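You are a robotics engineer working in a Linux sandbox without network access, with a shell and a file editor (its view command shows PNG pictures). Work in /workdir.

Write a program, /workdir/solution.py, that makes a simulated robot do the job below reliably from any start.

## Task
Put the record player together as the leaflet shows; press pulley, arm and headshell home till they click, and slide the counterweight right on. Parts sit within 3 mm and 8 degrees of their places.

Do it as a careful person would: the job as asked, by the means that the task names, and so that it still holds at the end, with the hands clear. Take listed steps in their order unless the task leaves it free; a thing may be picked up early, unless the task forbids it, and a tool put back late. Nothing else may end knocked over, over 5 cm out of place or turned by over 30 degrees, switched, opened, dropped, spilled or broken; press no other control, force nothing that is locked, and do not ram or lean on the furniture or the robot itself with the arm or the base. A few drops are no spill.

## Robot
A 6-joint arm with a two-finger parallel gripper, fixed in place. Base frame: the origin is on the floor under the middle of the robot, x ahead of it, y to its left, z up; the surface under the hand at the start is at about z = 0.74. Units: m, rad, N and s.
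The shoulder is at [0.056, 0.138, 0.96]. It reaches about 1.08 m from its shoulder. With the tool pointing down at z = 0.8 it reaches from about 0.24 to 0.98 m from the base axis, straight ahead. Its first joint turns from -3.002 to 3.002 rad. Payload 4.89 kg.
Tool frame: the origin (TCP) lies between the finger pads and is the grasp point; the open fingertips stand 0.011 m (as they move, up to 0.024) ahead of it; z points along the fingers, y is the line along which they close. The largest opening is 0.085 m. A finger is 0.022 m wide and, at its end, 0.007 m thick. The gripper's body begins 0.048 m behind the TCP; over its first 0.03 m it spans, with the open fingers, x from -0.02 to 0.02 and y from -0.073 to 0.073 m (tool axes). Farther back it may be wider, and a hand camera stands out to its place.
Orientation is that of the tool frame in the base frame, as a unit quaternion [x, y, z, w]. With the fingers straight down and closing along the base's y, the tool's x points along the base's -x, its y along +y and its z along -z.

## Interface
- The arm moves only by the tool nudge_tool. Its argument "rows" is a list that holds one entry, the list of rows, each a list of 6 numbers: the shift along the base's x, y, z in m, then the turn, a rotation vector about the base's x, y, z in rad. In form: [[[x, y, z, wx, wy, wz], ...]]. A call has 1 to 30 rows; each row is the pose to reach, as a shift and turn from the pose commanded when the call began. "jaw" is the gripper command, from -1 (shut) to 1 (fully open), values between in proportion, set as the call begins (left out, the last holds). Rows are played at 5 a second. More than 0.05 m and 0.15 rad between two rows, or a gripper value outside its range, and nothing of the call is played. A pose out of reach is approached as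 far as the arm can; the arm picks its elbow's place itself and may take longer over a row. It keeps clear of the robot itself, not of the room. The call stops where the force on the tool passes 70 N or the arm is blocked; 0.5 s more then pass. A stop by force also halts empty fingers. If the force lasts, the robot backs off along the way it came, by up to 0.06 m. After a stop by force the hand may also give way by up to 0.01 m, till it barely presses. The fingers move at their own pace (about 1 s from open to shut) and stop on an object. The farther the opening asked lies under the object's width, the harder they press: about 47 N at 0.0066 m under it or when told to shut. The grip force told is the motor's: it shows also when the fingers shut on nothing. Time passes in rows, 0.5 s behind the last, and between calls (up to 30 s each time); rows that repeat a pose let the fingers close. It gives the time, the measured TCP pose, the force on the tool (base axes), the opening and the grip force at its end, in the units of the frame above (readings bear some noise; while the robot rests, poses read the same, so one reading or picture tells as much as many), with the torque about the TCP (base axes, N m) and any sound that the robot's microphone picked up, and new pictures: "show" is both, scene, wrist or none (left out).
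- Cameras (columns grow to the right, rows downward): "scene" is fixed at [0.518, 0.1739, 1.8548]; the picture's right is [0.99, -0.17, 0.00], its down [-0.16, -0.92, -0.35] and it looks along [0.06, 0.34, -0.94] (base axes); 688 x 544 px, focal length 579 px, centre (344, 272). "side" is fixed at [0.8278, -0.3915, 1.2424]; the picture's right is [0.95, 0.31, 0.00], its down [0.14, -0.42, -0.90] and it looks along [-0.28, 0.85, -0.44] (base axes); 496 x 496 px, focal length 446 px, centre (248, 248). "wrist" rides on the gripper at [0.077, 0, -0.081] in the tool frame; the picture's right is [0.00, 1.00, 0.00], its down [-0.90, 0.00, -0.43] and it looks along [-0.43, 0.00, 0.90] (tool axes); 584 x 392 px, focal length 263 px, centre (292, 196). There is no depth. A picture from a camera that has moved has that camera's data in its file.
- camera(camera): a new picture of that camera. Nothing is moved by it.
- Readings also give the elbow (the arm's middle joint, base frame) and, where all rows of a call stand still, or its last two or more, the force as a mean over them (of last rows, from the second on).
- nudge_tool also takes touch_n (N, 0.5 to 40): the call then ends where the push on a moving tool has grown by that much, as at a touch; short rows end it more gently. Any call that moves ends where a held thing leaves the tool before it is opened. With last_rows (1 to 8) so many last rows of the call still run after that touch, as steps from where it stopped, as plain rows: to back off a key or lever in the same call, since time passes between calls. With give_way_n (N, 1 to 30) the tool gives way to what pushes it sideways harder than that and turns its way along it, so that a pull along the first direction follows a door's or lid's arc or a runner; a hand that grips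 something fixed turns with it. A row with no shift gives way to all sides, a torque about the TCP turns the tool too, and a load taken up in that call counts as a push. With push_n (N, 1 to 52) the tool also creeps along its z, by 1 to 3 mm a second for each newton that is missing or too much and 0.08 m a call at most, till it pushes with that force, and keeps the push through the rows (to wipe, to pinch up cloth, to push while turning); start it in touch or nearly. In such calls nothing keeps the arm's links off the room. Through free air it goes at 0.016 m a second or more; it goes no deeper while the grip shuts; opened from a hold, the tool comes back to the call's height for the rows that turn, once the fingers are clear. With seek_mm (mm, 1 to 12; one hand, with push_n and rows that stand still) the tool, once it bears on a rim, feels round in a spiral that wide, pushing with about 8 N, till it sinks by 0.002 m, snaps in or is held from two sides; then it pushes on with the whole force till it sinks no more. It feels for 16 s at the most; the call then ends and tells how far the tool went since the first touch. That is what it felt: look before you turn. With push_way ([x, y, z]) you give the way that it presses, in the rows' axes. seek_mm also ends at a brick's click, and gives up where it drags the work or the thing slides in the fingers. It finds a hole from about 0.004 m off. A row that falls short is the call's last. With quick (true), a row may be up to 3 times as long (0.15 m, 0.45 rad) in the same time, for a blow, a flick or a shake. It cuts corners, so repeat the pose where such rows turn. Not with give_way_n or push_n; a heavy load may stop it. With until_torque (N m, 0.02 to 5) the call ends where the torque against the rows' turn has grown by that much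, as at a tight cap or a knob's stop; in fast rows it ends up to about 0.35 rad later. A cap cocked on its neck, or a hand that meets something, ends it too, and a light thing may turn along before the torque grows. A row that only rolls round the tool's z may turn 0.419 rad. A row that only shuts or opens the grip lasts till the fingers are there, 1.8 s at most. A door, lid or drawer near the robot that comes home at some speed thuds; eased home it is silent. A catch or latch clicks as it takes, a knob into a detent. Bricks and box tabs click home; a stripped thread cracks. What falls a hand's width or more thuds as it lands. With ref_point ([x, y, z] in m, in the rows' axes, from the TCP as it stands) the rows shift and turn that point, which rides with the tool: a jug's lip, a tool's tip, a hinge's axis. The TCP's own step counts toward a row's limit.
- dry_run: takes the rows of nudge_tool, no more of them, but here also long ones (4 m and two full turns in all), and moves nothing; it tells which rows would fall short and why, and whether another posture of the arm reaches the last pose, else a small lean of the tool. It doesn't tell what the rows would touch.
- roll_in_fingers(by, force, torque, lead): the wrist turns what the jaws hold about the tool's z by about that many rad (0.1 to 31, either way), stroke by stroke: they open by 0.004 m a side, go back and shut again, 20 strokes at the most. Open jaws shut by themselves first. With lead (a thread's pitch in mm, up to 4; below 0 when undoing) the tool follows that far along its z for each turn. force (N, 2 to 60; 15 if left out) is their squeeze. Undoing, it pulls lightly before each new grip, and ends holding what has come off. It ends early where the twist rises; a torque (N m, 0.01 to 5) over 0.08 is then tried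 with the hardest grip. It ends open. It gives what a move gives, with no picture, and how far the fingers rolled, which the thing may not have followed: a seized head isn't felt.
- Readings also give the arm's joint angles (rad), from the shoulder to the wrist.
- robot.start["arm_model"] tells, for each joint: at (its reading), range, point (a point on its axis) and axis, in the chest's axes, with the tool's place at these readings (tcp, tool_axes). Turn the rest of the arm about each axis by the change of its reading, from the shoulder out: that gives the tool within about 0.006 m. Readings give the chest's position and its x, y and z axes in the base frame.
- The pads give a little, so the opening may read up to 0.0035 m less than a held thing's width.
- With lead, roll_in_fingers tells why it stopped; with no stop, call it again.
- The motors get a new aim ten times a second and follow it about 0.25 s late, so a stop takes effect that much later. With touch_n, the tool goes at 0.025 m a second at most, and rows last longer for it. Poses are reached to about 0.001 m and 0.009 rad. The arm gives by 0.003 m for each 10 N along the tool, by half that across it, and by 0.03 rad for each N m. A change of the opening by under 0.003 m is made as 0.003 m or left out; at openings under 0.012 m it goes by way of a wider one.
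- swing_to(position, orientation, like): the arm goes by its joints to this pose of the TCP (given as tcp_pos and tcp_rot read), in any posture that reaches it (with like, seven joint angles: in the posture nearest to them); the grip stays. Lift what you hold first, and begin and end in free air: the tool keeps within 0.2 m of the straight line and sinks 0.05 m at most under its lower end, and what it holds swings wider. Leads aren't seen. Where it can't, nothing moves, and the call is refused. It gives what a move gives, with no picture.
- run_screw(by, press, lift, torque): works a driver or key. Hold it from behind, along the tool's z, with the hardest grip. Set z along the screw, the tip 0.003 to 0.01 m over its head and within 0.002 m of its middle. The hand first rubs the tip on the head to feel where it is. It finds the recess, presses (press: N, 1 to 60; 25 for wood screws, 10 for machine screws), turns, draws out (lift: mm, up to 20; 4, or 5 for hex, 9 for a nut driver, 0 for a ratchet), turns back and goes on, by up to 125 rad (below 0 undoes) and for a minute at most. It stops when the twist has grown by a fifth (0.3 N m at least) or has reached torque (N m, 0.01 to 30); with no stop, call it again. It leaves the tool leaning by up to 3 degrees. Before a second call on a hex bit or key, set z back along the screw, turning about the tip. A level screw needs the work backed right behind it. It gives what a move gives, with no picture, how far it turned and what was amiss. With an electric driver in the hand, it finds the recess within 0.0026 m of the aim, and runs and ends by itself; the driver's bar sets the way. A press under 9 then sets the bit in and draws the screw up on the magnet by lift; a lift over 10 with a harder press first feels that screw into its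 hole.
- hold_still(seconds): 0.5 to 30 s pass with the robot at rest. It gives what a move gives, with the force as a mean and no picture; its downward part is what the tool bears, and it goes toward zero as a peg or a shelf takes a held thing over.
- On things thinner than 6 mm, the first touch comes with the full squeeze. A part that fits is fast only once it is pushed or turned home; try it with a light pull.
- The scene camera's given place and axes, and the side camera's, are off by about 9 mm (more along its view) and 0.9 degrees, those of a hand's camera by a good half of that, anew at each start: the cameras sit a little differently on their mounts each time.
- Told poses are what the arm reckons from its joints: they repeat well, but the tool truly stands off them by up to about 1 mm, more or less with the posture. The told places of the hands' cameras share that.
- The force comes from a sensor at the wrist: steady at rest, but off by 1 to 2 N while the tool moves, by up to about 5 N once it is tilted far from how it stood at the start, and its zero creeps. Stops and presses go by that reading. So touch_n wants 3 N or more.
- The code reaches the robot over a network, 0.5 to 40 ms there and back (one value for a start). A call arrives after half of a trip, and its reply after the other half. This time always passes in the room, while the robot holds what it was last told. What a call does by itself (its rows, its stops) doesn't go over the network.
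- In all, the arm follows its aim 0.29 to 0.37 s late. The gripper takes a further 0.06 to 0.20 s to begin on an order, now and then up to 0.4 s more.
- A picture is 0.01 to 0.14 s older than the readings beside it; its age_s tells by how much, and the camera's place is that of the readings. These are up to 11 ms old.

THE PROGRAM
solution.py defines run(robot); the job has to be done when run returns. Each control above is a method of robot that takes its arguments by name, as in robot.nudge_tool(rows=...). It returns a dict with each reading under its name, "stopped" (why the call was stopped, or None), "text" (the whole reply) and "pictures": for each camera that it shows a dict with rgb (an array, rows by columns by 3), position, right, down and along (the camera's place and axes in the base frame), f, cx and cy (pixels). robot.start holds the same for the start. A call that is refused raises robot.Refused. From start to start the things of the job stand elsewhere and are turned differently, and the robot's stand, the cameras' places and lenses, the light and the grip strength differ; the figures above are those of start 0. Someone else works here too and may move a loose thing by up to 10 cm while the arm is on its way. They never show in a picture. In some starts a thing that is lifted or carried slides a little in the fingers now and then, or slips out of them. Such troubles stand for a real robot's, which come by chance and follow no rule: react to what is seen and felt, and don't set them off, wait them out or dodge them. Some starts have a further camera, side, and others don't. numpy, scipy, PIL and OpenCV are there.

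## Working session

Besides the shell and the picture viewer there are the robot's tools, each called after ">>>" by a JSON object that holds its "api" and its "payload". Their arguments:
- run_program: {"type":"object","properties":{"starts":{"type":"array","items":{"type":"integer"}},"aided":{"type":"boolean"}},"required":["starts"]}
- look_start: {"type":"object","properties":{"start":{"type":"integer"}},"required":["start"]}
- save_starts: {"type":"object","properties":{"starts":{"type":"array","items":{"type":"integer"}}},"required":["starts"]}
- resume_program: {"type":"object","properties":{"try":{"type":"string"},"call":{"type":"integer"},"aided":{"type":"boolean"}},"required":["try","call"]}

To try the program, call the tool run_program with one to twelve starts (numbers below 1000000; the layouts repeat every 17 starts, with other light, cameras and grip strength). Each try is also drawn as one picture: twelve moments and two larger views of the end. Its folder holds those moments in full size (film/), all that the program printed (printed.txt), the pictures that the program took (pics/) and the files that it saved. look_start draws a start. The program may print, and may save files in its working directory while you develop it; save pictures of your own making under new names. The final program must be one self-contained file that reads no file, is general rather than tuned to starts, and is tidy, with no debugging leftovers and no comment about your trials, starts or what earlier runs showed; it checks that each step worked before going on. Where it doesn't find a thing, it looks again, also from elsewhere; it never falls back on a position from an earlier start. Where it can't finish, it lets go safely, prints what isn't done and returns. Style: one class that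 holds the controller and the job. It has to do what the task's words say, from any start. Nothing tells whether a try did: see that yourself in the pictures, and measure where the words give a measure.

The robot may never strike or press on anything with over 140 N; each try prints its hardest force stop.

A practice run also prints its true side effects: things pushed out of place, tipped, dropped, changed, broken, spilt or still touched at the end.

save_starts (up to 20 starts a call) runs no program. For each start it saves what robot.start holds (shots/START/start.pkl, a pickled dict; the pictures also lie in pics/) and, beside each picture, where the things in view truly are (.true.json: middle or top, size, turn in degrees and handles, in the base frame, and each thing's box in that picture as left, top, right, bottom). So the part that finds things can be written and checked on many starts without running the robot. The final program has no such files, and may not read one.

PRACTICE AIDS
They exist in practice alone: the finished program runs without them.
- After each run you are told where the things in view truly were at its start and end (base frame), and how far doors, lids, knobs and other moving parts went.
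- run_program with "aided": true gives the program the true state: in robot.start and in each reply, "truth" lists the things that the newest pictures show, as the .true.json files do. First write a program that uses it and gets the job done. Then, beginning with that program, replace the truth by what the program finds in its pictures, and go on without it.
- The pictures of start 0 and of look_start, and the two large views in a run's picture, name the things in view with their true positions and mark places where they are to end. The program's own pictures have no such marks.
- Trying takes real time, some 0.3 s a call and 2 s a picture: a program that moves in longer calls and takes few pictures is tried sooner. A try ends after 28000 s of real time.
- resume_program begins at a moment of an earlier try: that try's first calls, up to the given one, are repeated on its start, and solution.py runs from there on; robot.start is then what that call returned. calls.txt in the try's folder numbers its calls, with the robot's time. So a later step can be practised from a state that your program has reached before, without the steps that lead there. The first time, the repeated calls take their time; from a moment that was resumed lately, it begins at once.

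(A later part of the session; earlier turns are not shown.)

```bash
cd /workdir; cat src/40_plan.py
```

```text
    # ------------------------------------------------------------------ reach and room

    def joints(self, tools):
        """The six joint angles for tool poses, with NaN where the arm cannot or should not go."""
        axis = tools[..., :3, 2]
        x, y, z = np.moveaxis(tools[..., :3, 3] - 0.242 * axis - self.shoulder, -1, 0)
        with np.errstate(invalid="ignore"):
            pan = np.arctan2(y, x) - np.arcsin(0.134 / np.hypot(x, y))
            out, side = np.stack([np.cos(pan), np.sin(pan), 0 * pan], -1), np.stack([-np.sin(pan), np.cos(pan), 0 * pan], -1)
            pitch = np.arctan2(-(axis * out).sum(-1), -axis[..., 2])
            far, high = np.sqrt(x * x + y * y - 0.134 ** 2) - 0.1 * np.cos(pitch), z + 0.1 * np.sin(pitch)
            elbow = np.arccos((far ** 2 + high ** 2 - 0.425 ** 2 - 0.392 ** 2) / (2 * 0.425 * 0.392))
            lift = np.arctan2(far, high) - np.arctan2(0.392 * np.sin(elbow), 0.425 + 0.392 * np.cos(elbow))
            roll = np.arctan2((tools[..., :3, 0] * side).sum(-1), (tools[..., :3, 1] * side).sum(-1))
            angles = np.stack([pan, lift, elbow, pitch, np.arccos((axis * side).sum(-1)), roll], -1)
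            inner = np.interp(np.arctan2(y, x) / DEG, (-60, -40, 40, 60, 100), (0.37, 0.29, 0.29, 0.39, 0.45))
            fine = (elbow > 0.22) & (far > 0.19) & (np.hypot(x, y) > inner) & (abs(roll) < 2.98) & (abs(pan) < 2.5)
        return np.where(fine[..., None], angles, np.nan)

    @staticmethod
    def tool_turn(angles):
        pan, _, _, pitch, yaw, roll = angles
        return turn(pan * Z) @ turn(pitch * Y) @ turn((90 * DEG - yaw) * X) @ DOWN @ turn(roll * Z)

    def within_reach(self, tool):
        """The tool pose, rolled or moved toward or away from the robot as little as is needed to reach it."""
        out = unit((tool[:3, 3] - self.shoulder) * [1, 1, 0])
        moves = np.array([shift(out * step * sign) for step in np.arange(0, 0.3, 0.005) for sign in (-1, 1)])
        tools = (moves[:, None] @ np.array([tool @ turn(roll * Z) for roll in (0, 0.1, -0.1, 0.2, -0.2)])).reshape(-1, 4, 4)
        return tools[np.isfinite(self.joints(tools)[:, 0]).argmax()]

    @staticmethod
    def fingertip(width):
        """How far the fingertips stand ahead of the tool's origin at this opening."""
        return np.sqrt(0.0575 ** 2 - (width / 2 - 0.0057) ** 2) - 0.033

    def hand(self, width):
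        """Boxes, in the tool frame, round the fingers at this opening, the gripper's body and the camera."""
        half, tip = width / 2 / MM, self.fingertip(width) / MM
        finger = [((-11, 11), (half, half + 7.5), (tip - 37, tip)), ((-11, 11), (half, half + 15), (tip - 45, tip - 21)),
                  ((-14, 14), (half, half + 25), (tip - 52, tip - 36)), ((-14, 14), (half, half + 33), (tip - 64, tip - 43)),
                  ((-21, 21), (0, max(half + 33, 63)), (-80, -47)), ((-21, 21), (0, 73), (-105, -60))]
        boxes = finger + [(xs, (-ys[1], -ys[0]), zs) for xs, ys, zs in finger]
        boxes += [((-50, 42), (-42, 42), (-150, -76)), ((42, 112), (-28, 28), (-130, -66))]
        return [block(*box, "black") for box in boxes]

    def hand_points(self, width):
        """Points on the hand at this opening; they lie the closer together the nearer they are to the fingertips."""
        key = round(width, 4)
        if key not in self.hands:
            boxes = self.hand(width)
            edges = np.vstack([self.box_edges(box)[:, :3] for box in boxes if box.high[2] > 0.008])
            steps = np.interp([box.high[2] for box in boxes], (-0.06, -0.047, -0.03, 0), (16, 10, 6.5, 5)) * MM
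            self.hands[key] = np.vstack([edges[edges[:, 2] > 0], *map(self.surface, boxes, steps)])
        return self.hands[key]

    def distance(self, name, pose, points):
        """Each point's distance from the part; it is negative inside."""
        result = np.full(points.shape[:-1], np.inf)
        for solid in SOLIDS[name]:
            local = apply(inv(pose @ solid.frame), points)
            beyond = np.maximum(solid.low - local, local - solid.high)
            if solid.radius:
                beyond = np.stack([np.hypot(local[..., 0], local[..., 1]) - solid.radius, beyond[..., 2]], -1)
            apart = np.linalg.norm(np.maximum(beyond, 0), axis=-1) + np.minimum(beyond.max(-1), 0)
            result = np.minimum(result, np.maximum(apart, self.window_depth(local)) if name in SPOKED else apart)
        return result

    def room(self, points, skip=(), limit=0.03):
        """Each point's distance from the table and from all known things, counted up to the limit."""
        result = np.minimum(points[..., 2] - self.table, limit)
        low, high = points.reshape(-1, 3).min(0, initial=9), points.reshape(-1, 3).max(0, initial=-9)
        for name, pose in self.poses.items():
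            model = self.models[name]
            middle = apply(pose, model.middle)
            if name not in skip and np.linalg.norm(np.maximum(0, np.maximum(low - middle, middle - high))) < model.size / 2 + limit:
                local = apply(inv(pose), points)
                near = ((local > model.skin.min(0) - limit) & (local < model.skin.max(0) + limit)).all(-1)
                result[near] = np.minimum(result[near], self.distance(name, pose, points[near]))
        return result

    def clearance(self, tools, points, skip=(), limit=0.03):
        """For each tool pose, the least room round points of the tool frame and round the wrist."""
        world = np.einsum("nij,pj->npi", tools[:, :3, :3], points) + tools[:, None, :3, 3]
        pan, _, _, pitch = np.nan_to_num(self.joints(tools)).T[:4]
        wrist = tools[:, :3, 3] - 0.242 * tools[:, :3, 2]
        knuckle = wrist - 0.1 * np.c_[np.cos(pan) * np.cos(pitch), np.sin(pan) * np.cos(pitch), -np.sin(pitch)]
        links = np.stack([wrist + 0.06 * tools[:, :3, 2], wrist, knuckle, knuckle - 0.13 * np.c_[-np.sin(pan), np.cos(pan), 0 * pan]], 1)
        return np.minimum(self.room(world, skip, limit).min(1), self.room(links, skip, limit + 0.07).min(1) - 0.07)

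    # ------------------------------------------------------------------ grips

    def grips(self, name):
        """All ways to hold the part: the tool pose in the part's frame, the width held, the depth of the bite and a cost."""
        if name not in self.grip_lists:
            grips = []
            for line in HANDLES[name]:
                along = np.linspace(-line.length / 2, line.length / 2, 25)
                tip = self.fingertip(line.width)
                for slant, aside, past in itertools.product(line.slants, np.arange(-12, 13, 3) * MM, np.arange(-4, 17, 1.5) * MM):
                    tool = turn(slant * DEG * Y) @ DOWN @ shift(aside, 0, past - tip)
                    local = apply(inv(tool), along[:, None] * Z)
                    hold = np.clip(np.minimum(PAD - abs(local[:, 0]), tip - local[:, 2]) / (3 * MM), 0, 1)
                    share = hold.mean() * line.length / min(line.length, 0.014)
                    if share > 0.15:
                        bite = (tip - local[hold > 0, 2]).max()
                        for spin in line.spins:
                            frame = line.frame @ turn(spin * DEG * Z)
                            lever = np.linalg.norm(frame[:3, 3] - self.models[name].middle * (name != "arm"))
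                            cost = line.cost + 1.2 * max(0, 1 - share) + 20 * abs(aside) + 8 * abs(past - 0.006) + 6 * lever
                            pivot_hidden = name == "arm" and line.width < THIN and inv(frame @ tool)[0, 3] < 0
                            cost += 1.5 * max(0, 1 - bite / 0.006) ** 2 + 1.5 * pivot_hidden
                            grips.append((frame @ tool, line.width, bite, cost))
            self.grip_lists[name] = [np.array(column) for column in zip(*grips)]
        return self.grip_lists[name]

    def alikes(self, name, pose):
        """The poses that differ from this one only by the part's symmetry."""
        if name in ROUND:
            level = np.cross(Z, pose[:3, 2])
            if np.linalg.norm(level) > 0.02:
                pose = aligned(pose, Y, level) if pose[:3, 1] @ level > 0 else aligned(pose, Y, -level)
        count = 24 if name in ROUND else 4 if name in SPOKED else 1
        return np.array([pose @ turn(2 * np.pi * index / count * Z) for index in range(count)])

    def effort(self, tools, widths):
        """A cost for the arm's posture; it is infinite out of reach, at a steep slant or in the table."""
        angles = self.joints(tools)
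        slant = np.arccos(np.clip(-tools[..., 2, 2], -1, 1))
        lowest = tools[..., 2, 3] + tools[..., 2, 2] * self.fingertip(widths) - PAD * abs(tools[..., 2, 0])
        cost = 0.9 * slant + 0.5 * slant ** 2 + 0.08 * abs(angles[..., 5]) + 2 * np.maximum(0, 0.45 - angles[..., 2])
        cost += np.maximum(0, abs(angles[..., 5]) - 2.6)
        for failed in self.shunned:
            apart = (tools - failed)[..., :3, :] / [0.4, 0.4, 0.4, 0.015]
            cost += 1.2 * np.exp(-np.square(apart).sum((-1, -2)))
        return np.where((abs(angles[..., 5]) < 2.92) & (slant < 62 * DEG) & (lowest > self.table + 0.8 * MM), cost, np.inf)

    def stances(self, name, pose, among=True, run_up=None):
        """The poses alike to this one and the effort of each grip on each, also this far off; it is infinite where the fingertips have no room."""
        grips, widths = self.grips(name)[:2]
        poses = self.alikes(name, pose)
        efforts = np.full((len(grips), len(poses)), np.inf)
        for width in np.unique(widths):
            chosen, tips = (widths == width) & among, self.hand_points(width + 4 * MM)
            tools = poses @ grips[chosen, None]
            effort = self.effort(tools, width)
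            if run_up is not None:
                effort = np.maximum(effort, self.effort(shift(run_up) @ tools, width))
            room = self.clearance(tools[effort < np.inf], tips[tips[:, 2] > 0][::5], (name,), 0.002)
            effort[effort < np.inf] += np.where(room > 0.8 * MM, 0, np.inf)
            efforts[chosen] = effort
        return SimpleNamespace(poses=poses, efforts=efforts, least=efforts.min(1))

    def stance(self, name, stances, index):
        """The best of the stances for the grip of this index, judged by the whole hand: its cost, the pose and the opening."""
        grip, width = (column[index] for column in self.grips(name)[:2])
        order = np.argsort(stances.efforts[index])[:np.isfinite(stances.efforts[index]).sum()]
        poses, efforts = stances.poses[order], stances.efforts[index, order]
        shut = self.clearance(poses @ grip, self.hand_points(width), (name,), 0.008)
        best = np.inf, None, None
        closes = self.distance(name, np.eye(4), apply(grip, self.hand_points(width + 4 * MM))).min() > 0.3 * MM
        for gap in (0.008, 0.005, 0.003, 0.002) if closes else ():
            points, viable = self.hand_points(width + 2 * gap), shut > 0.8 * MM
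            if viable.any() and self.distance(name, np.eye(4), apply(grip, points)).min() > 1.2 * MM:
                free = np.minimum(shut[viable], self.clearance(poses[viable] @ grip, points, (name,), 0.008))
                costs = np.where(free > 0.8 * MM, efforts[viable] + 0.6 * np.exp(-free / 0.002) + 0.0012 / gap - 0.15, np.inf)
                if costs.min() < best[0]:
                    best = costs.min(), poses[viable][costs.argmin()], width + 2 * gap
            if best[0] < efforts[0] + 0.1:
                break
        stances.least[index] = best[0]
        return best

    def carry_plan(self, name, start, goal, patience=200):
        """The best grip with which the part can be both taken and left in these stances, if there is one."""
        grips, widths, bites, costs = self.grips(name)
        bounds = costs + start.least + goal.least
        best = SimpleNamespace(cost=np.inf)
        for index in np.argsort(bounds)[:patience]:
            if bounds[index] >= best.cost - 0.03:
                break
            first, take, opening = self.stance(name, start, index)
            if costs[index] + first + goal.least[index] < best.cost:
                second, leave, release = self.stance(name, goal, index)
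                if costs[index] + first + second < best.cost:
                    best = SimpleNamespace(cost=costs[index] + first + second, grip=grips[index], width=widths[index],
                                           bite=bites[index], take=take, opening=opening, leave=leave, release=release)
        return best if np.isfinite(best.cost) else None

    def free_spots(self, name):
        """Bare places on the table, handy to the arm, at which the part can be put down."""
        spots = []
        for radius, azimuth in itertools.product(np.arange(0.4, 0.8, 0.03), np.arange(-70, 110, 4) * DEG):
            spot = np.array([self.shoulder[0] + radius * np.cos(azimuth), self.shoulder[1] + radius * np.sin(azimuth), self.table])
            column, row = ((spot[:2] - np.array(WORKSPACE)[:, 0]) / 0.01).round().astype(int)
            if 0 <= row < self.bare.shape[0] and 0 <= column < self.bare.shape[1]:
                others = [np.linalg.norm(apply(pose, self.models[other].skin)[:, :2] - spot[:2], axis=1).min()
                          for other, pose in self.poses.items() if other != name]
                spots.append((min(self.bare[row, column], 0.14, *others) - 0.2 * abs(radius - 0.58), spot))
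        chosen = []
        for _, spot in sorted(spots, key=lambda entry: -entry[0]):
            if len(chosen) < 3 and all(np.linalg.norm(spot - other) > 0.1 for other in chosen):
                chosen.append(spot)
        return chosen

    def is_like(self, name, pose, other):
        """Whether the two poses of the part are much the same."""
        return min(np.linalg.norm(twist_between(pose, alike) / [0.04, 0.04, 0.04, 0.4, 0.4, 0.4]) for alike in self.alikes(name, other)) < 1

    def stopovers(self, name):
        """Groups of poses in which the part can be left to be taken anew, the more useful ones first."""
        if name == "arm":
            yield [shift(SEATS[name].short * Z) @ self.seat_pose(name) @ turn(yaw * DEG * Z) for yaw in range(30, 301, 30)], True
        leans, now = [aligned(np.eye(4), up, Z) for up in STOPOVERS.get(name, (Z,))], self.poses[name]
        if min(angle_between(lean[2, :3], alike[2, :3]) for lean in leans for alike in self.alikes(name, now)) > 15 * DEG:
            leans.append(shift(-now[:3, 3]) @ now)
        for spot, lean in itertools.product(self.free_spots(name), leans):
            yaws = (0,) if name in ROUND and lean[2, 2] == 1 else np.arange(8) * 45 * DEG
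            poses = [shift(spot) @ turn((heading(spot - self.shoulder) + yaw) * Z) @ lean @ shift(-self.models[name].middle) for yaw in yaws]
            poses = [self.rested(name, pose) for pose in poses if not self.is_like(name, pose, now)]
            yield [pose for pose in poses if self.room(apply(pose, self.models[name].skin) + 0.02 * Z, (name,)).min() > 0.019], False

    def releases(self, name, pose):
        """Poses from which the part settles into this one when let go, with a cost; the later ones need less turning over."""
        up = max((alike[2, :3] for alike in self.alikes(name, self.poses[name])), key=lambda up: up @ pose[2, :3])
        yield pose, 0
        yield shift(4 * MM * Z) @ pose, 0.2
        if 50 * DEG < angle_between(up, pose[2, :3]) < 130 * DEG:
            centre, axis = shift(self.models[name].middle), unit(np.cross(pose[:3, :3] @ up, Z))
            skin = apply(pose, self.models[name].skin)
            foot = skin[skin[:, 2] < skin[:, 2].min() + 2.5 * MM] - skin.mean(0)
            lean = min(30 * DEG, 0.7 * np.arctan2((foot @ np.cross(axis, Z)).max(), -foot[:, 2].min()))
            leaning = twisted(pose @ centre, np.r_[0, 0, 0, lean * axis]) @ inv(centre)
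            for drop in (4 * MM, 12 * MM):
                yield shift(drop * Z) @ self.rested(name, leaning), 0.8 + 40 * drop + 0.5 * self.put_downs[name]

    def next_move(self, name, rise=0):
        """How to carry the part, planned as if it lay this much higher, to its seat or to a stopover; and whether to its seat."""
        start = self.stances(name, shift(rise * Z) @ self.poses[name])
        spec, way = SEATS[name], self.way_in(name)
        goal = self.stances(name, shift(-spec.short * way) @ self.seat_pose(name), run_up=-(spec.entry + 0.012) * way)
        direct = not self.jostled and self.carry_plan(name, start, goal)
        best = (direct.cost - 0.5 * self.put_downs[name], direct, True) if direct else (np.inf, None, False)
        for tried, (poses, in_seat) in enumerate(self.stopovers(name)):
            if best[0] < 3.4 + 0.25 * tried or start.least.min() == np.inf:
                break
            for pose in poses:
                for release, cost in [(pose, 0)] if in_seat else self.releases(name, pose):
                    there = self.carry_plan(name, start, self.stances(name, release, start.least < np.inf), 60)
                    if there:
                        onward = self.carry_plan(name, self.stances(name, pose, goal.least < np.inf), goal, 30)
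                        easier, harder = sorted([cost + there.cost, onward.cost if onward else 9 + 0.3 * tried])
                        best = min(best, (0.3 + harder + 0.2 * easier, there, in_seat), key=lambda entry: entry[0])
                        if there.bite > 4 * MM:
                            break
        if best[1]:
            best[1].take = shift(-rise * Z) @ best[1].take
        return best[1:]

    def seat_pose(self, name):
        return self.poses[SEATS[name].on] @ SEATS[name].pose

    def way_in(self, name):
        return self.poses[SEATS[name].on][:3, :3] @ SEATS[name].way
```

```bash
cd /workdir; cat src/50_move.py
```

```text
    # ------------------------------------------------------------------ moving

    def note(self, reply):
        self.tool = shift(reply["tcp_pos"]) @ turn(Rotation.from_quat(reply["tcp_rot"]).as_rotvec())
        self.width, self.force = reply["grip_width"], np.array(reply["force"])
        if self.fitting and re.search("heard:.*(snap|click)", reply["text"]):
            self.clicked.add(self.fitting)
        return reply

    def nudge(self, rows, **options):
        """One call of the arm; it also notices when the held part is gone."""
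        try:
            reply = self.note(self.robot.nudge_tool(rows=[np.asarray(rows, float).tolist()], **options))
            if self.held and reply["stopped"] and "touch_n" not in options:
                self.note(self.robot.hold_still(seconds=1.0))
        except self.robot.Refused as refusal:
            raise Setback(f"a move was refused: {refusal}") from refusal
        if self.held and self.width < self.held_width - 4 * MM:
            name, self.held = self.held, None
            self.poses[name] = self.rested(name, self.tool @ inv(self.grip))
            self.dropped.add(name)
            raise Setback(f"the {name} slipped out of the fingers")
        return reply

    def follow(self, tools, step=0.04, **options):
        """Takes the tool along straight lines through the poses; returns why it stopped early, if it did."""
        rows, last = [], self.tool
        for tool in tools:
            twist = twist_between(last, tool)
            count = int(max(np.linalg.norm(twist[:3]) / step, np.linalg.norm(twist[3:]) / 0.12)) + 1
            rows += [twisted(last, twist * (index + 1) / count) for index in range(count)]
            last = tool
        for first in range(0, len(rows), 22):
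            batch = rows[first:first + 22]
            reply = self.nudge([twist_between(self.tool, row) for row in batch], **options)
            if reply["stopped"]:
                return reply["stopped"]
            if not options and np.linalg.norm(self.tool[:3, 3] - batch[-1][:3, 3]) > 0.008:
                return "it fell short"
        return None

    def move(self, *tools):
        """A move through free air, ending at rest; it is gentler with something in the hand."""
        why = self.follow([*tools, tools[-1]], 0.013 if self.held in ROLLING else 0.025 if self.held else 0.04)
        if why:
            raise Setback(f"a move was stopped: {why}")

    def carried_points(self):
        points = self.hand_points(round(self.width / 0.005) * 0.005)
        return np.vstack([points, apply(inv(self.grip), self.models[self.held].skin)]) if self.held else points

    def travel(self, goal):
        """Up, round the robot clear of everything, and down to the goal; a held part is kept low."""
        ends = np.array([self.within_reach(self.tool), goal])
        angles, offsets = self.joints(ends), ends[:, :3, 3] - self.shoulder
        if not np.isfinite(angles[1, 0]):
            raise Setback("the place is out of reach")
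        angles[0] = np.where(np.isfinite(angles[0]), angles[0], angles[1])
        radii, azimuths = np.hypot(*offsets.T[:2]), heading(offsets.T)
        count = int(max(np.linalg.norm(np.diff(offsets, axis=0)) / 0.035, abs(np.diff(angles[:, [0, 3, 4, 5]], axis=0)).max() / 0.1)) + 2
        level = []
        for share in np.linspace(0, 1, count):
            mix = np.array([1 - share, share])
            level.append(shift(self.shoulder * [1, 1, 0] + mix @ radii * np.array([np.cos(mix @ azimuths), np.sin(mix @ azimuths), 0]))
                         @ self.tool_turn(mix @ angles))
        heights = np.full(count, ends[:, 2, 3].min() if self.held else ends[:, 2, 3].max())
        while True:
            path = np.array([self.within_reach(shift(height * Z) @ tool) for height, tool in zip(heights, level)])
            tight = (self.clearance(path, self.carried_points(), (self.held,)) < 0.014) & (heights < 1.2)
            if not tight.any():
                break
            heights += 0.01 * (np.convolve(tight, np.ones(3))[1:-1] > 0)
            heights = np.minimum(np.maximum.accumulate(heights), np.maximum.accumulate(heights[::-1])[::-1])
        self.move(path[0], *path, path[-1], goal)

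    def set_jaws(self, width, rows=1):
        self.nudge(np.zeros((rows, 6)), jaw=float(np.clip(2 * width / OPEN - 1, -1, 1)))

    def creep(self, tool, force, step=2 * MM):
        """Moves slowly toward the pose until the tool bears on something; returns how far short it is."""
        way = unit(tool[:3, 3] - self.tool[:3, 3])
        self.follow([tool], step, touch_n=force)
        return (tool[:3, 3] - self.tool[:3, 3]) @ way

    def push(self, way, force, rows=8, **options):
        self.nudge(np.zeros((rows, 6)), push_n=force, push_way=way.tolist(), **options)

    def ease_off(self, way):
        """Takes the strain out of the arm after a push."""
        for _ in range(3):
            if -self.force @ way < 4:
                break
            self.nudge([np.r_[way * (self.force @ way) * 0.28 * MM, 0, 0, 0]] * 2)

    # ------------------------------------------------------------------ looking

    def picture(self):
        shot = self.robot.camera(camera="wrist")["pictures"]["wrist"]
        axes = Rotation.from_matrix(np.column_stack([shot["right"], shot["down"], shot["along"]]))
        view = SimpleNamespace(told=shift(shot["position"]) @ turn(axes.as_rotvec()), slack=np.zeros(3), tool=self.tool,
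                               focal=shot["f"], centre=np.array([shot["cx"], shot["cy"]]) - 0.5,
                               image=cv2.GaussianBlur(np.float32(shot["rgb"]), (0, 0), 0.6))
        view.free = self.uncovered(view, self.hand(self.width)[:-2], 5 if self.calibrated else 31)
        return view

    def uncovered(self, view, boxes, margin):
        """The pixels that lie clear of the picture's border and of these boxes of the hand."""
        covered = np.ones(view.image.shape[:2], np.uint8)
        covered[2:-2, 2:-2] = 0
        for box in boxes:
            pixels = self.project(view, apply(view.tool, corners(box))).clip(-3000, 3000)
            cv2.fillConvexPoly(covered, cv2.convexHull(np.int32(np.rint(pixels))), 1)
        return cv2.dilate(covered, np.ones((margin, margin))) == 0

    def in_free_air(self, tool, room):
        """The tool pose, raised until there is this much room round the hand and what it holds."""
        for _ in range(30):
            tool = self.within_reach(tool)
            if self.clearance(tool[None], self.carried_points(), (self.held,), 0.04)[0] > room:
                break
            tool = shift(0.01 * Z) @ tool
        return tool

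    def viewpoint(self, target, distance, yaw=0.0, slant=0.0, aside=(0, 0)):
        """A tool pose from which the camera sees the target; the yaw counts from facing outward."""
        frame = turn((heading(target - self.shoulder) + yaw) * Z)
        tool = frame @ turn(-slant * Y) @ DOWN
        tool[:3, 3] = target + apply(frame, [*aside, 0]) - apply(tool, LENS + distance * GAZE)
        return self.in_free_air(tool, 0.03)

    def look_as_held(self, tool, target, asides):
        """Pictures of the target with the hand turned as in the pose, so that the arm's small errors cancel."""
        level = shift(target - tool[:3, 3]) @ tool
        return self.look_from([self.in_free_air(level @ shift(-0.03, aside, -0.075), 0.016) for aside in asides])

    def look_from(self, tools):
        views = []
        for tool in tools:
            self.travel(tool)
            views.append(self.picture())
        return views

    def survey(self, lap):
        """Pictures of the whole table in two arcs; each further lap looks from other places."""
        tools = []
        for radius, height, slant, step, sign in ((0.5, 1.15, 0.2, 32, -1), (0.76, 1.11, 0, 23, 1)):
            for azimuth in np.arange(-52 + 0.4 * (lap % 2) * step, 92, step)[::sign] * DEG:
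                frame = shift(self.shoulder * [1, 1, 0]) @ turn(azimuth * Z)
                lower = 0.1 * min(lap, 1) * (radius < 0.6)
                tools.append(self.within_reach(frame @ shift(radius + lower, 0, height - 1.5 * lower) @ turn(slant * Y) @ DOWN))
        return self.look_from(tools)

    def inspect(self, name, rough):
        """Looks closely at the part from two or three sides; returns its best fit there, the likeness and the views."""
        model = self.models[name]
        place, distance = apply(rough, model.middle), np.clip(0.14 + 0.6 * model.size, 0.165, 0.3)
        tools = [self.viewpoint(place, distance, aside=aside * distance) for aside in np.array([(0.15, 0.42), (0.15, -0.42), (-0.1, 0)])]
        tools[:2] = sorted(tools[:2], key=lambda tool: np.linalg.norm(twist_between(self.tool, tool)[:3]))
        views = self.look_from(tools[:2])
        pose, likeness = self.match(name, [rough], views, 0.006)
        if likeness < SURE[name]:
            views += self.look_from(tools[2:])
            pose, likeness = self.match(name, self.guesses(name, place) + [pose], views, 0.02)
            if name == "arm":
                pose, likeness = self.match(name, self.spanning(place, views) + [pose], views, 0.003)
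            elif name == "mat":
                pose, likeness = self.match(name, self.cork_fits(place, views) + [pose], views, 0.003)
        if name == "arm":
            pose, likeness = self.rolled(pose, views)
        elif name == "pulley" and likeness > 0.4:
            pose, likeness = self.tell_ends_apart(pose, views)
        elif name in SEATS and 0.25 < likeness < SURE[name]:
            pose, likeness = self.wiggle(name, pose, likeness, views)
            if name not in SPOKED and likeness < SURE[name]:
                guesses = self.tumbled(name, apply(pose, model.middle), views)
                pose, likeness = self.wiggle(name, *self.match(name, guesses + [pose], views, 0.006), views)
        return *self.settled(name, pose, likeness, views), views

    def tell_ends_apart(self, pose, views):
        """Finds at which end the pulley's bore is, if need be by looking along it; returns the fit and its likeness."""
        middle = self.models["pulley"].middle
        if abs(pose[2, 2]) < 0.5:
            place = apply(pose, middle)
            yaw = (heading(pose[:3, 2]) - heading(place - self.shoulder) + np.pi / 2) % np.pi - np.pi / 2
            for side in (yaw, yaw - np.sign(yaw) * np.pi):
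                views += self.look_from([self.viewpoint(place, 0.17, np.clip(side, -2.6, 2.6), 0.3)])
                pose = self.match("pulley", [pose], views, 0.003)[0]
                if abs(self.bore_down(pose, views)) > 0.3:
                    break
        if self.bore_down(pose, views) < 0:
            pose = pose @ shift(middle) @ turn(np.pi * Y) @ shift(-middle)
        return self.match("pulley", [pose], views, 0.0015)

    def search(self, name, views, places):
        """Fits the part at its homes and at these scored places in distant views; returns poses and likenesses, the likeliest first."""
        found = []
        for pose, score in [(pose, 1.3) for pose in self.homes(name)] + places:
            near = self.best_views(name, pose, views, 5 if name == "leaflet" else 3)
            if near:
                for reach in (0.08, 0.03, 0.012) if name == "leaflet" else (0.02,):
                    pose, likeness = self.match(name, self.guesses(name, apply(pose, self.models[name].middle)), near, reach)
                if likeness > (0.2 if name == "arm" else 0.3):
                    found.append((likeness + 0.5 * score, pose, likeness))
                if likeness > 0.7 and score > 1:
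                    break
        return [entry[1:] for entry in sorted(found, key=lambda entry: -entry[0])]

    def spot(self, name, views, least):
        """Notes the most likely pose of the part in distant views, if its likeness is at least this; returns whether it is."""
        for pose, likeness in self.search(name, views, self.proposals(name, views))[:1]:
            if likeness > least:
                self.poses[name] = pose
        return name in self.poses

    def find(self, name):
        """Makes sure where the part is by a close look, searching ever wider if it is not where it was."""
        self.set_jaws(OPEN)
        last = self.poses.get(name)
        if last is not None:
            if self.confirm(name, last):
                return
            place = apply(last, self.models[name].middle)
            views = self.look_from([self.viewpoint(place, 0.3, aside=0.08 * np.array(aside)) for aside in ((1, 1), (1, -1), (-1, -1), (-1, 1))])
            if self.comb(name, views, 4):
                return
        if not any(self.comb(name, self.survey(lap), 8) for lap in range(2)):
            raise Impasse(f"the {name} is not to be seen")

    def comb(self, name, views, most):
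        """Seeks the part in distant views, on the table and on the plinth, and has a close look at what turns up."""
        places = [] if name in SPOKED or name not in SEATS else self.strays(name, views)
        for rise in (0, 0.045, 0.087) if name in self.brought or name in self.dropped else (0,):
            places += self.proposals(name, views, rise)
        tried = []
        for rough, _ in self.search(name, views, places):
            middle = apply(rough, self.models[name].middle)
            if len(tried) < most and all(np.linalg.norm((middle - other)[:2]) > 0.015 for other in tried):
                tried.append(middle)
                if self.confirm(name, rough):
                    return True
        return False

    def confirm(self, name, rough):
        """Looks closely at this place and notes the part if it is there; returns whether it is."""
        pose, likeness, views = self.inspect(name, rough)
        if likeness < BELIEVED * SURE[name] or self.is_another(name, pose):
            return False
        self.place_base(name, pose)
        self.review_neighbours(name, views)
        if name in self.brought and np.hypot(*self.misfit(name, pose)[:2]) < 0.015:
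            self.see_base(name, [pose] * len(views), views)
        return True

    def is_another(self, name, pose):
        """Whether a fit has merely fallen on some other loose part."""
        middle = apply(pose, self.models[name].middle)[None]
        return any(self.distance(other, self.poses[other], middle)[0] < 0 for other in SEATS
                   if other in self.poses and other not in (name, *SPOKED, *self.doubted, *self.brought))

    def review_neighbours(self, name, views):
        """Measures anew the loose things round the part; those that are no longer there come into doubt."""
        points = apply(self.poses[name], self.models[name].skin)
        for other, pose in self.poses.items():
            if other not in (name, "plinth", "leaflet", "stand", *self.done) and self.distance(other, pose, points).min() < 0.04:
                pose = self.refine(other, pose, views, [0.0007, 0.0007, 0.0002, 0.001, 0.001, 0.004], (3, 2, 1.5, 1.5))
                if self.agreement(other, pose, views) > 0.25:
                    self.poses[other] = pose
                else:
                    self.doubted.add(other)

    def take_stock(self):
        """Surveys the table, sets the camera right on the plinth, and notes where everything lies."""
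        for lap in range(3):
            views, self.poses = self.survey(lap), {}
            self.balance(views)
            self.map_table(views)
            if self.spot("plinth", views, 0.4) and self.spot("leaflet", views, 0.4) and self.set_camera():
                break
        else:
            raise Impasse("the plinth or the leaflet is not to be seen")
        self.spot("leaflet", views, 0.4)
        names = ("tray", "platter", "mat", "hub", "idler", "weight", "arm", "counterweight", "headshell", "pulley")
        for name in [name for name in names if not self.spot(name, views, 0.62)]:
            if not self.comb(name, views, 6):
                self.doubted.add(name)
        if all(name in self.poses for name in SPOKED):
            first, second = (self.poses[name][:3, 3] * [1, 1, 0] for name in SPOKED)
            if abs(np.linalg.norm(second - first) - 0.216) < 0.01:
                self.poses["stand"] = shift((first + second) / 2 + self.table * Z) @ turn(heading(second - first) * Z)

    def set_camera(self):
        """Calibrates the camera on the plinth, seen from all round; returns whether that worked."""
        rough, self.mount = self.poses["plinth"], np.eye(4)
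        views = self.look_from([self.viewpoint(rough[:3, 3] + 0.05 * Z, *view) for view in (
            (0.27, 0, -0.2), (0.25, 1.4, 0.1), (0.22, 2.6, -0.1), (0.22, 0, 0.3), (0.2, -1.4, 0), (0.25, -2.6, 0.2))])
        rough = max((self.sighting(rough @ turn(yaw * Z), view) for yaw in (0, np.pi) for view in views[:2]), key=lambda entry: entry[1])[0]
        plinth = self.calibrate(rough, [self.sighting(rough, view)[0] for view in views], views)
        self.calibrated = sum(self.agreement("plinth", plinth, [view]) > 0.5 for view in views) >= 5
        if self.calibrated:
            self.poses["plinth"], self.table = plinth, plinth[2, 3]
        else:
            self.mount = np.eye(4)
        return self.calibrated

    def sighting(self, rough, view):
        """Where the plinth seems to be in one view of a camera that is not yet set right, and how well that fits."""
        shifts, ranked = np.mgrid[-40:41:1.6, -40:41:1.6, 0:1].reshape(3, -1).T * MM, []
        for rise, yaw in itertools.product(np.arange(-20, 21, 4) * MM, np.arange(-2, 3) * 1.2 * DEG):
            guess = shift(rise * Z) @ rough @ turn(yaw * Z)
            scores = self.likeness("plinth", guess, [view], shifts)
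            ranked.append((scores.max(), shift(shifts[scores.argmax()]) @ guess))
        fits = [self.refine("plinth", guess, [view], [0.01, 0.01, 0.01, 0.015, 0.015, 0.03], (5, 4, 3, 2, 1.5))
                for _, guess in sorted(ranked, key=lambda entry: -entry[0])[:4]]
        return max(((pose, self.agreement("plinth", pose, [view])) for pose in fits), key=lambda entry: entry[1])
```

```bash
cd /workdir; cat src/60_job.py
```

```text
    # ------------------------------------------------------------------ handling

    def pick(self, name, plan):
        """Takes the part by the planned grip, after a last look, and lifts it clear."""
        self.set_jaws(plan.opening)
        grasp = plan.take @ plan.grip
        self.shunned.append(grasp)
        views = self.look_as_held(grasp, apply(grasp, self.fingertip(plan.width) * Z), (0.03, -0.03))
        pose = self.refine(name, plan.take, views, [0.002, 0.002, 0.0005, 0.002, 0.002, 0.03])
        if self.likeness(name, pose, views)[0] < 0.6 * SURE[name] or np.linalg.norm(twist_between(plan.take, pose)[:3]) > 4 * MM:
            raise Setback(f"the {name} is not where it was")
        self.poses[name], plan.take, grasp = pose, pose, pose @ plan.grip
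        above = self.in_free_air(grasp @ shift(0, 0, -0.035), 0.004)
        self.travel(above)
        if self.creep(grasp, 7, 3 * MM) > 2.5 * MM:
            self.move(above)
            raise Setback(f"the fingers met something on their way to the {name}")
        self.bite_deeper(name, plan)
        grip = inv(pose) @ self.tool
        self.set_jaws(0, rows=2)
        if not -4 * MM < self.width - plan.width < 2.5 * MM:
            self.jostled |= name == "mat"
            self.set_jaws(plan.opening)
            self.move(above)
            raise Setback(f"the fingers did not close on the {name} as they should")
        self.shunned.pop()
        self.clicked.discard(name)
        self.held, self.held_width, self.grip = name, self.width, grip @ shift(0, (inv(grip) @ plan.grip)[1, 3], 0)
        self.presses[name] = 0
        if self.is_engaged(name):
            self.draw_out(name)
        self.move(self.within_reach(shift(0.025 * Z) @ self.tool))

    def draw_out(self, name):
        """Draws the held part straight out of its seat."""
        along = self.misfit(name, self.tool @ inv(self.grip))[0]
        self.move(shift(min(0, along - SEATS[name].entry - 8 * MM) * self.way_in(name)) @ self.tool)

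    def bite_deeper(self, name, plan):
        """Improves a shallow grip by feeling on with the open fingers, as far as the ground allows."""
        growth, points = self.fingertip(plan.width) - self.fingertip(plan.opening), self.hand_points(plan.width + 4 * MM)
        for extra in (3 * MM, 1.5 * MM):
            grip = plan.grip @ shift(0, 0, extra)
            if (plan.bite + extra < 8 * MM and self.clearance((plan.leave @ grip)[None], points, (name,))[0] > -MM
                    and self.distance(name, np.eye(4), apply(grip, points)).min() > 0.5 * MM):
                touched = self.creep(plan.take @ grip @ shift(0, 0, growth), 4, 0.6 * MM) > 0.4 * MM
                self.move(self.tool @ shift(0, 0, -growth - 0.3 * MM * touched))
                return

    def see_in_hand(self, views):
        """Measures how the held part sits in the fingers, where it may have slid, swung or, if it is a rod, rolled."""
        name, fronts = self.held, self.hand(self.width)[:-2]
        for box in fronts:
            box.low[0] = box.high[0] if box.high[2] > -0.03 else box.low[0]
        views = [SimpleNamespace(**{**vars(view), "told": inv(view.tool) @ view.told, "free": self.uncovered(view, fronts, 3)})
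                 for view in views]
        pads, middle = shift(0, 0, self.fingertip(self.width) - 4 * MM), shift(self.models[name].middle)
        roll = 0.05 if self.held_width < THIN else 0.003
        first = pose = self.refine(name, inv(self.grip), views, [0.0006, 0.0004, 0.0003, roll, 0.01, 0.004], (3, 2, 1.5, 1.5), pads)
        likeness = self.likeness(name, pose, views)[0]
        shifts, ranked = np.mgrid[-9:10, 0:1, -6:16].reshape(3, -1).T * MM, []
        for swing in np.arange(-36, 37, 4) * DEG:
            swung = pads @ turn(swing * Y) @ inv(pads) @ pose
            scores = self.likeness(name, swung, views, shifts) - 4 * np.linalg.norm(shifts, axis=1) - 0.1 * abs(swing)
            ranked.append((scores.max(), shift(shifts[scores.argmax()]) @ swung))
        for _, guess in sorted(ranked, key=lambda entry: -entry[0])[:3]:
            guess = self.refine(name, guess, views, [0.001, 0.0004, 0.001, roll, 0.04, 0.004], (2.5, 2, 1.5, 1.5), pads)
            change = twist_between(first @ middle, guess @ middle)
            merit = self.likeness(name, guess, views)[0] - 0.06 - 15 * np.linalg.norm(change[:3]) - 0.2 * abs(change[4])
            if merit > likeness:
                pose, likeness = guess, merit
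        self.grip = inv(pose)
        return likeness

    def see_base(self, name, poses, views):
        """Measures anew what the part sits on, with the part in the way at these poses; returns whether that is still there."""
        base = SEATS[name].on
        doubt = [0.0003, 0.0003, 0.00015, 0.0002, 0.0002, 0.004] if base == "plinth" else [0.0006, 0.0006, 0.0006, 0.005, 0.001, 0.01]
        for pose, view in zip(poses, views):
            view.free &= ~self.silhouette(name, pose, view)
        seat_frame = self.poses[base] @ shift(SEATS[name].pose[:3, 3])
        pose = self.refine(base, self.poses[base], views, doubt, (4, 3, 2, 1.5, 1.5), seat_frame)
        if self.agreement(base, pose, views) < 0.28:
            self.doubted.add(base)
            return False
        seen = self.poses[name]
        self.place_base(base, pose)
        self.poses[name] = seen
        return True

    def silhouette(self, name, pose, view):
        height, width = view.free.shape
        pixels = np.mgrid[1:height:3, 1:width:3][::-1].transpose(1, 2, 0)
        eye = apply(inv(pose), self.camera_pose(view)[:3, 3])
        met = self.cast(name, eye, self.rays(view, pixels).reshape(-1, 3) @ pose[:3, :3])[1].reshape(pixels.shape[:2]) >= 0
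        return cv2.resize(cv2.dilate(np.uint8(met), np.ones((3, 3))), (width, height), interpolation=cv2.INTER_NEAREST) > 0

    def place_base(self, name, pose):
        """Notes a thing's new pose, and that of the parts that ride on it."""
        change = pose @ inv(self.poses.get(name, pose))
        for other in self.done:
            if name in ("plinth", SEATS[other].on) and other in self.poses:
                self.poses[other] = change @ self.poses[other]
        self.poses[name] = pose

    def let_go(self, opening):
        """Opens the fingers and draws them back."""
        self.poses[self.held], self.held = self.tool @ inv(self.grip), None
        self.set_jaws(opening)
        self.move(self.within_reach(self.tool @ shift(0, 0, -0.045)))

    def put_down(self, pose, opening):
        """Lowers the held part until it rests at about this pose, and leaves it."""
        self.travel(self.in_free_air(shift(0.018 * Z) @ pose @ self.grip, 0.008))
        self.see_in_hand([self.picture()])
        self.creep(shift(-5 * MM * Z) @ pose @ self.grip, 4, 1.5 * MM)
        self.let_go(opening)

    def put_in(self, name, plan):
        """Brings the held part to its seat, feels it in and lets go."""
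        spec = SEATS[name]
        relative = inv(self.poses[spec.on]) @ shift(spec.short * self.way_in(name)) @ plan.leave
        self.brought.add(name)
        for _ in range(3):
            end = self.poses[spec.on] @ relative @ self.grip
            mouth = self.seat_pose(name)[:3, 3] - spec.mouth * self.way_in(name)
            views = self.look_as_held(end, mouth, (0.045, -0.045, 0))
            self.see_in_hand(views)
            if not self.see_base(name, [view.tool @ inv(self.grip) for view in views], views):
                break
            way, end = self.way_in(name), self.poses[spec.on] @ relative @ self.grip
            nearly = (shift(-(spec.short + 2 * MM) * way) @ end)[None]
            if not self.effort(nearly, self.width) < np.inf or self.clearance(nearly, self.hand_points(plan.width), (name,)) < -MM:
                raise Setback(f"the {name} has slid too far in the fingers")
            self.travel(shift(-(spec.entry + 5 * MM) * way) @ end)
            self.fitting = name
            if (self.peck_in if self.held_width < THIN else self.feel_in)(spec, end, way):
                self.let_go(plan.release)
                return
            self.draw_out(name)
        self.doubted.add(spec.on)
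        self.shunned.append(end)
        raise Setback(f"the {name} does not go in")

    def feel_in(self, spec, end, way):
        """Slides the held part in toward the tool pose end; returns whether it got far enough."""
        def gap():
            return ((end - self.tool) @ inv(self.grip))[:3, 3] * (self.held not in self.clicked)

        self.creep(shift(4 * MM * way) @ end, 6, 1.5 * MM)
        if gap() @ way > spec.entry + 4.5 * MM:
            return False
        if gap() @ way > max(spec.entry - 3 * MM, spec.short):
            self.push(way, 7, 4)
        if gap() @ way > max(spec.entry - 3 * MM, spec.short):
            self.push(way, 10, 3, seek_mm=3)
        elif gap() @ way > spec.short + 1.2 * MM:
            self.push(way, 12, 15)
        for tilt in (3.5 * DEG, -7 * DEG, 3.5 * DEG):
            if spec.short + 1.8 * MM < gap() @ way < spec.entry - 2.5 * MM:
                self.rock(way, tilt)
        if spec.clicks and spec.on == "arm":
            for force in (9, 13, 17, 21):
                if self.held not in self.clicked and -2 * MM < gap() @ way < 4 * MM:
                    self.push(way, force)
        self.ease_off(way)
        return gap() @ way < max(spec.short + 2.5 * MM, 0.4 * spec.entry) and np.linalg.norm(np.cross(gap(), way)) < 4.5 * MM

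    def rock(self, way, tilt):
        """Tilts the held part about the mouth of its seat while pushing, to free it where it binds."""
        mouth = self.seat_pose(self.held)[:3, 3] - SEATS[self.held].mouth * way
        rows = [np.r_[0, 0, 0, share * tilt * self.tool[:3, 1]] for share in np.minimum(1, np.arange(1, 13) / 8)]
        self.nudge(rows, push_n=8, push_way=way.tolist(), ref_point=(mouth - self.tool[:3, 3]).tolist())

    def peck_in(self, spec, end, way):
        """Like feel_in, for a weak grip: it tries places in widening rings, with light touches and no rubbing."""
        rim, aim, ahead = spec.entry + 3 * MM, end, heading(end[:3, :3] @ GAZE)
        for radius, count in ((0, 1), (1.2 * MM, 6), (2.4 * MM, 12)):
            for angle in sorted(np.arange(count) * 2 * np.pi / count, key=lambda angle: abs(np.sin(angle))):
                last, aim = aim, shift(apply(turn((ahead + angle) * Z), radius * X)) @ end
                self.move(*(shift(-(rim + 2 * MM) * way) @ tool for tool in (last, aim)))
                rim = spec.entry - 5 * MM + self.creep(shift(-(spec.entry - 5 * MM) * way) @ aim, 3.5, 0.4 * MM)
                if rim < spec.entry - 3.5 * MM:
                    self.creep(shift(-spec.short * way) @ aim, 3.5, 0.5 * MM)
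                    return True
        return False

    def fingertips_on(self, name, spots, slide=np.zeros(3)):
        """The roomiest tool pose with the shut fingertips on one of the spots, from which they can slide so far."""
        tools = np.array([shift(spot) @ turn(yaw * DEG * Z) @ turn(-slant * DEG * Y) @ DOWN @ shift(0, 0, -self.fingertip(0))
                          for spot in spots for yaw in range(0, 360, 15) for slant in (0, 10, 20)])
        room = np.min([self.clearance(shift(share * slide) @ tools, self.hand_points(0), (name,)) for share in (0, 0.5, 1)], 0)
        costs = np.where(room > 0, self.effort(tools, 0) - 20 * room, np.inf)
        return tools[costs.argmin()] if costs.min() < np.inf else None

    def press(self, name):
        """Presses the part down with the shut fingertips until it clicks."""
        tool = self.fingertips_on(name, [apply(self.poses[name], self.models[name].skin[:, 2].max() * Z)])
        self.presses[name] += 1
        if tool is None:
            raise Setback(f"there is no room to press the {name}")
        self.set_jaws(0)
        self.travel(shift(0.012 * Z) @ tool)
        self.fitting = name
        self.creep(shift(-8 * MM * Z) @ tool, 5)
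        for force in (15, 28, 40, 52):
            if name not in self.clicked:
                self.push(-Z, force)
        self.ease_off(-Z)
        self.move(shift(0.03 * Z) @ tool)

    def drag(self, name):
        """Draws a part that cannot be gripped where it lies toward more room, with the shut fingertips on its top."""
        pose, skin = self.poses[name], apply(self.poses[name], self.models[name].skin)
        top, options = skin[skin[:, 2] > skin[:, 2].max() - MM].mean(0), []
        for yaw, length in itertools.product(range(0, 360, 30), (0.015, 0.03)):
            slide = apply(turn(yaw * DEG * Z), length * X)
            if min(self.room(skin + share * slide + MM * Z, (name,)).min() for share in (0.3, 0.6, 1)) > -0.5 * MM:
                there = self.rested(name, shift(slide) @ pose)
                gain = np.isfinite(self.stances(name, there).least).mean() - 3 * abs(there[2, 3] - pose[2, 3])
                options.append((gain + 0.05 * self.chance.random() - 0.3 * (np.linalg.norm(top + slide - self.shoulder) - 0.6) ** 2, slide))
        spots = [top + [x, y, 0] for x in (0, -5 * MM, 5 * MM) for y in (0, -5 * MM, 5 * MM)]
        for _, slide in sorted(options, key=lambda entry: -entry[0]):
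            tool = self.fingertips_on(name, spots, slide)
            if tool is not None:
                self.set_jaws(0)
                self.travel(shift(0.012 * Z) @ tool)
                self.creep(shift(-5 * MM * Z) @ tool, 3.5, MM)
                self.nudge([np.r_[share * slide, 0, 0, 0] for share in np.linspace(0, 1, 12)], push_n=4, push_way=(-Z).tolist())
                self.move(shift(0.03 * Z) @ self.tool)
                self.poses[name] = shift(0.7 * slide) @ pose
                self.jostled |= name == "mat"
                return
        raise Impasse(f"there is no way to grip the {name}")

    def square_up(self):
        """Turns the laden platter and its mat together, by a spoke, until they are square to the plinth."""
        pose, width = self.poses["mat"], 2 * WINDOW[2]
        yaw = min((twist_between(pose, alike)[5] for alike in self.alikes("mat", self.seat_pose("mat"))), key=abs)
        grips = [turn(spoke * DEG * Z) @ shift(0.041, 0, -0.007) @ turn(flip * DEG * Z) @ turn(slant * DEG * Y) @ DOWN
                 @ shift(0, 0, -self.fingertip(width)) for spoke, flip, slant in itertools.product(range(0, 360, 90), (0, 180), (0, -10, 10))]
        arcs = [np.array([pose @ turn(share * yaw * Z) @ grip for share in np.linspace(0, 1, 8)]) for grip in grips]
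        arc = min(arcs, key=lambda arc: self.effort(arc, width).max() + 9 * (self.clearance(arc, self.hand_points(width + 0.01), SPOKED).min() < MM))
        self.set_jaws(width + 0.01)
        self.travel(shift(0.03 * Z) @ arc[0])
        if self.creep(arc[0], 6) < 2.5 * MM:
            self.set_jaws(width - 3 * MM, rows=2)
            self.follow([*arc, arc[-1]], 3 * MM)
            self.set_jaws(width + 0.01)
            self.poses["mat"] = pose @ turn(yaw * Z)
        self.move(shift(0.04 * Z) @ self.tool)

    def misfit(self, name, pose):
        """How far the pose is from the part's seat: along the way in, across it, and in angle."""
        goal, way = self.seat_pose(name), self.way_in(name)
        offset = goal[:3, 3] - pose[:3, 3]
        if name in ROUND:
            angle = angle_between(pose[:3, 2], goal[:3, 2])
            angle = min(angle, np.pi - angle) if name == "counterweight" else angle
        else:
            angle = min(np.linalg.norm(twist_between(pose, alike)[3:]) for alike in self.alikes(name, goal))
        return offset @ way, np.linalg.norm(np.cross(offset, way)), angle

    def is_home(self, name):
        along, across, angle = self.misfit(name, self.poses[name])
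        if name in self.clicked:
            return np.hypot(along, across) < 3.5 * MM and angle < 6 * DEG
        return -2.5 * MM < along < 1.8 * MM and across < 2.2 * MM and angle < 5 * DEG and (self.presses[name] > 1 or not SEATS[name].clicks)

    def is_engaged(self, name):
        """Whether the part is at least partly in its seat."""
        along, across, angle = self.misfit(name, self.poses[name])
        return -4 * MM < along < SEATS[name].entry + 2 * MM and across < 6 * MM and (angle < 20 * DEG or SEATS[name].on == "plinth")

    def is_ready_to_press(self, name):
        """Whether the part stands on its shaft or in its hole, and the arm's tube in line with the fork."""
        spec, (along, across, angle) = SEATS[name], self.misfit(name, self.poses[name])
        in_line = name != "arm" or abs(apply(inv(self.seat_pose(name)) @ self.poses[name], -0.1 * Y)[0]) < 2 * MM
        return (spec.clicks and spec.on == "plinth" and self.presses[name] < 2 and in_line
                and -2.5 * MM < along < spec.entry - 2 * MM and across < 2.2 * MM and angle < 6 * DEG)

    # ------------------------------------------------------------------ the job

    def clear_doubts(self):
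        """Looks again for whatever may have been moved; a finished part that has left its seat is to be done again."""
        for name in [name for name in SOLIDS if name in self.doubted]:
            try:
                self.find(name)
                if name in self.done and not self.is_home(name):
                    self.done.remove(name)
            except Impasse as impasse:
                print(f"Going on, though {impasse}.")
            finally:
                self.doubted.discard(name)

    def next_part(self):
        return next((name for name in SEATS if name not in self.done), None)

    def advance(self, name):
        """Looks at the part and does the next thing that it needs."""
        self.find(name)
        if self.jostled and self.distance("platter", self.poses["platter"], apply(self.poses["mat"], self.models["mat"].skin)).min() > 0.01:
            # A mat that was pushed about may have turned the platter, which is in full view only with the mat laid aside.
            self.jostled = False
            self.doubted.add("platter")
        self.clear_doubts()
        if name != self.next_part():
            return
        if self.is_home(name):
            self.done.append(name)
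            self.shunned = []
        elif self.is_ready_to_press(name):
            self.press(name)
        elif name == "mat" and "weight" in self.done:
            self.square_up()
        else:
            self.carry(name)

    def carry(self, name):
        """Takes the part to its seat or to a stopover; if that fails it is put back."""
        plan, in_seat = self.next_move(name)
        if not plan:
            # The fingertips can feel for what the part lies on, so they may be planned a little into it.
            sunk = max(0, -self.room(apply(self.poses[name], self.models[name].skin), (name,)).min())
            plan, in_seat = self.next_move(name, min(sunk, 4 * MM) + 1.5 * MM)
        if not plan:
            return self.drag(name)
        lay_low = self.poses[name][2, 3] < self.table + 0.045
        self.pick(name, plan)
        try:
            if in_seat:
                self.put_in(name, plan)
            else:
                self.put_down(plan.leave, plan.release)
                self.put_downs[name] += 1
        except Setback:
            if self.held and lay_low:
                self.relax()
                self.put_down(plan.take, plan.opening)
            raise

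    def relax(self):
        """Gets the hand off whatever it bears on, and a little higher."""
        if np.linalg.norm(self.force) > 12:
            self.ease_off(-unit(self.force))
        outward = (self.tool[:3, 3] - self.shoulder) * [1, 1, 0]
        cramped = np.linalg.norm(outward) < 0.45 and self.tool[2, 3] > self.table + 0.12
        self.follow([self.within_reach(shift(0.02 * Z + 0.04 * cramped * unit(outward)) @ self.tool)])

    def set_aside(self):
        """Lowers whatever is still held onto a bare place, or failing that right where it is, and lets go."""
        if self.held:
            pose = self.tool @ inv(self.grip)
            try:
                for spot in self.free_spots(self.held)[:1]:
                    there = self.rested(self.held, shift(spot - apply(pose, self.models[self.held].middle)) @ pose)
                    self.put_down(there, min(self.held_width + 0.016, OPEN))
            except Setback as setback:
                print(f"No bare place was reached: {setback}.")
        if self.held:
            self.creep(shift((self.table - self.tool[2, 3]) * Z) @ self.tool, 4, 4 * MM)
            self.let_go(min(self.held_width + 0.016, OPEN))

    def work(self):
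        """Works on the first part that is not home, until all are or one has used up its tries."""
        while True:
            name, self.fitting = self.next_part(), None
            try:
                if self.doubted:
                    self.clear_doubts()
                elif name and self.tries[name] > 0:
                    self.tries[name] -= 1
                    self.advance(name)
                else:
                    return
            except Setback as setback:
                print(f"Setback: {setback}.")
                if name and isinstance(setback, Impasse):
                    self.tries[name] -= 5
                self.relax()
                self.set_aside()

    def assemble(self):
        """Does the job, looks it over, and leaves the hand clear."""
        try:
            self.take_stock()
            self.work()
            if not self.next_part():
                self.doubted = {"mat", "weight", "arm", "counterweight"}
                self.work()
        except Setback as setback:
            print(f"Stopping: {setback}.")
        try:
            self.set_aside()
            self.travel(self.within_reach(shift(0.45, 0.1, 1.1) @ DOWN))
        except Setback as setback:
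            print(f"The hand is not parked: {setback}.")
        missing = [name for name in SEATS if name not in self.done]
        print(f"Not in place: {', '.join(missing)}." if missing else "The record player is assembled.")
```

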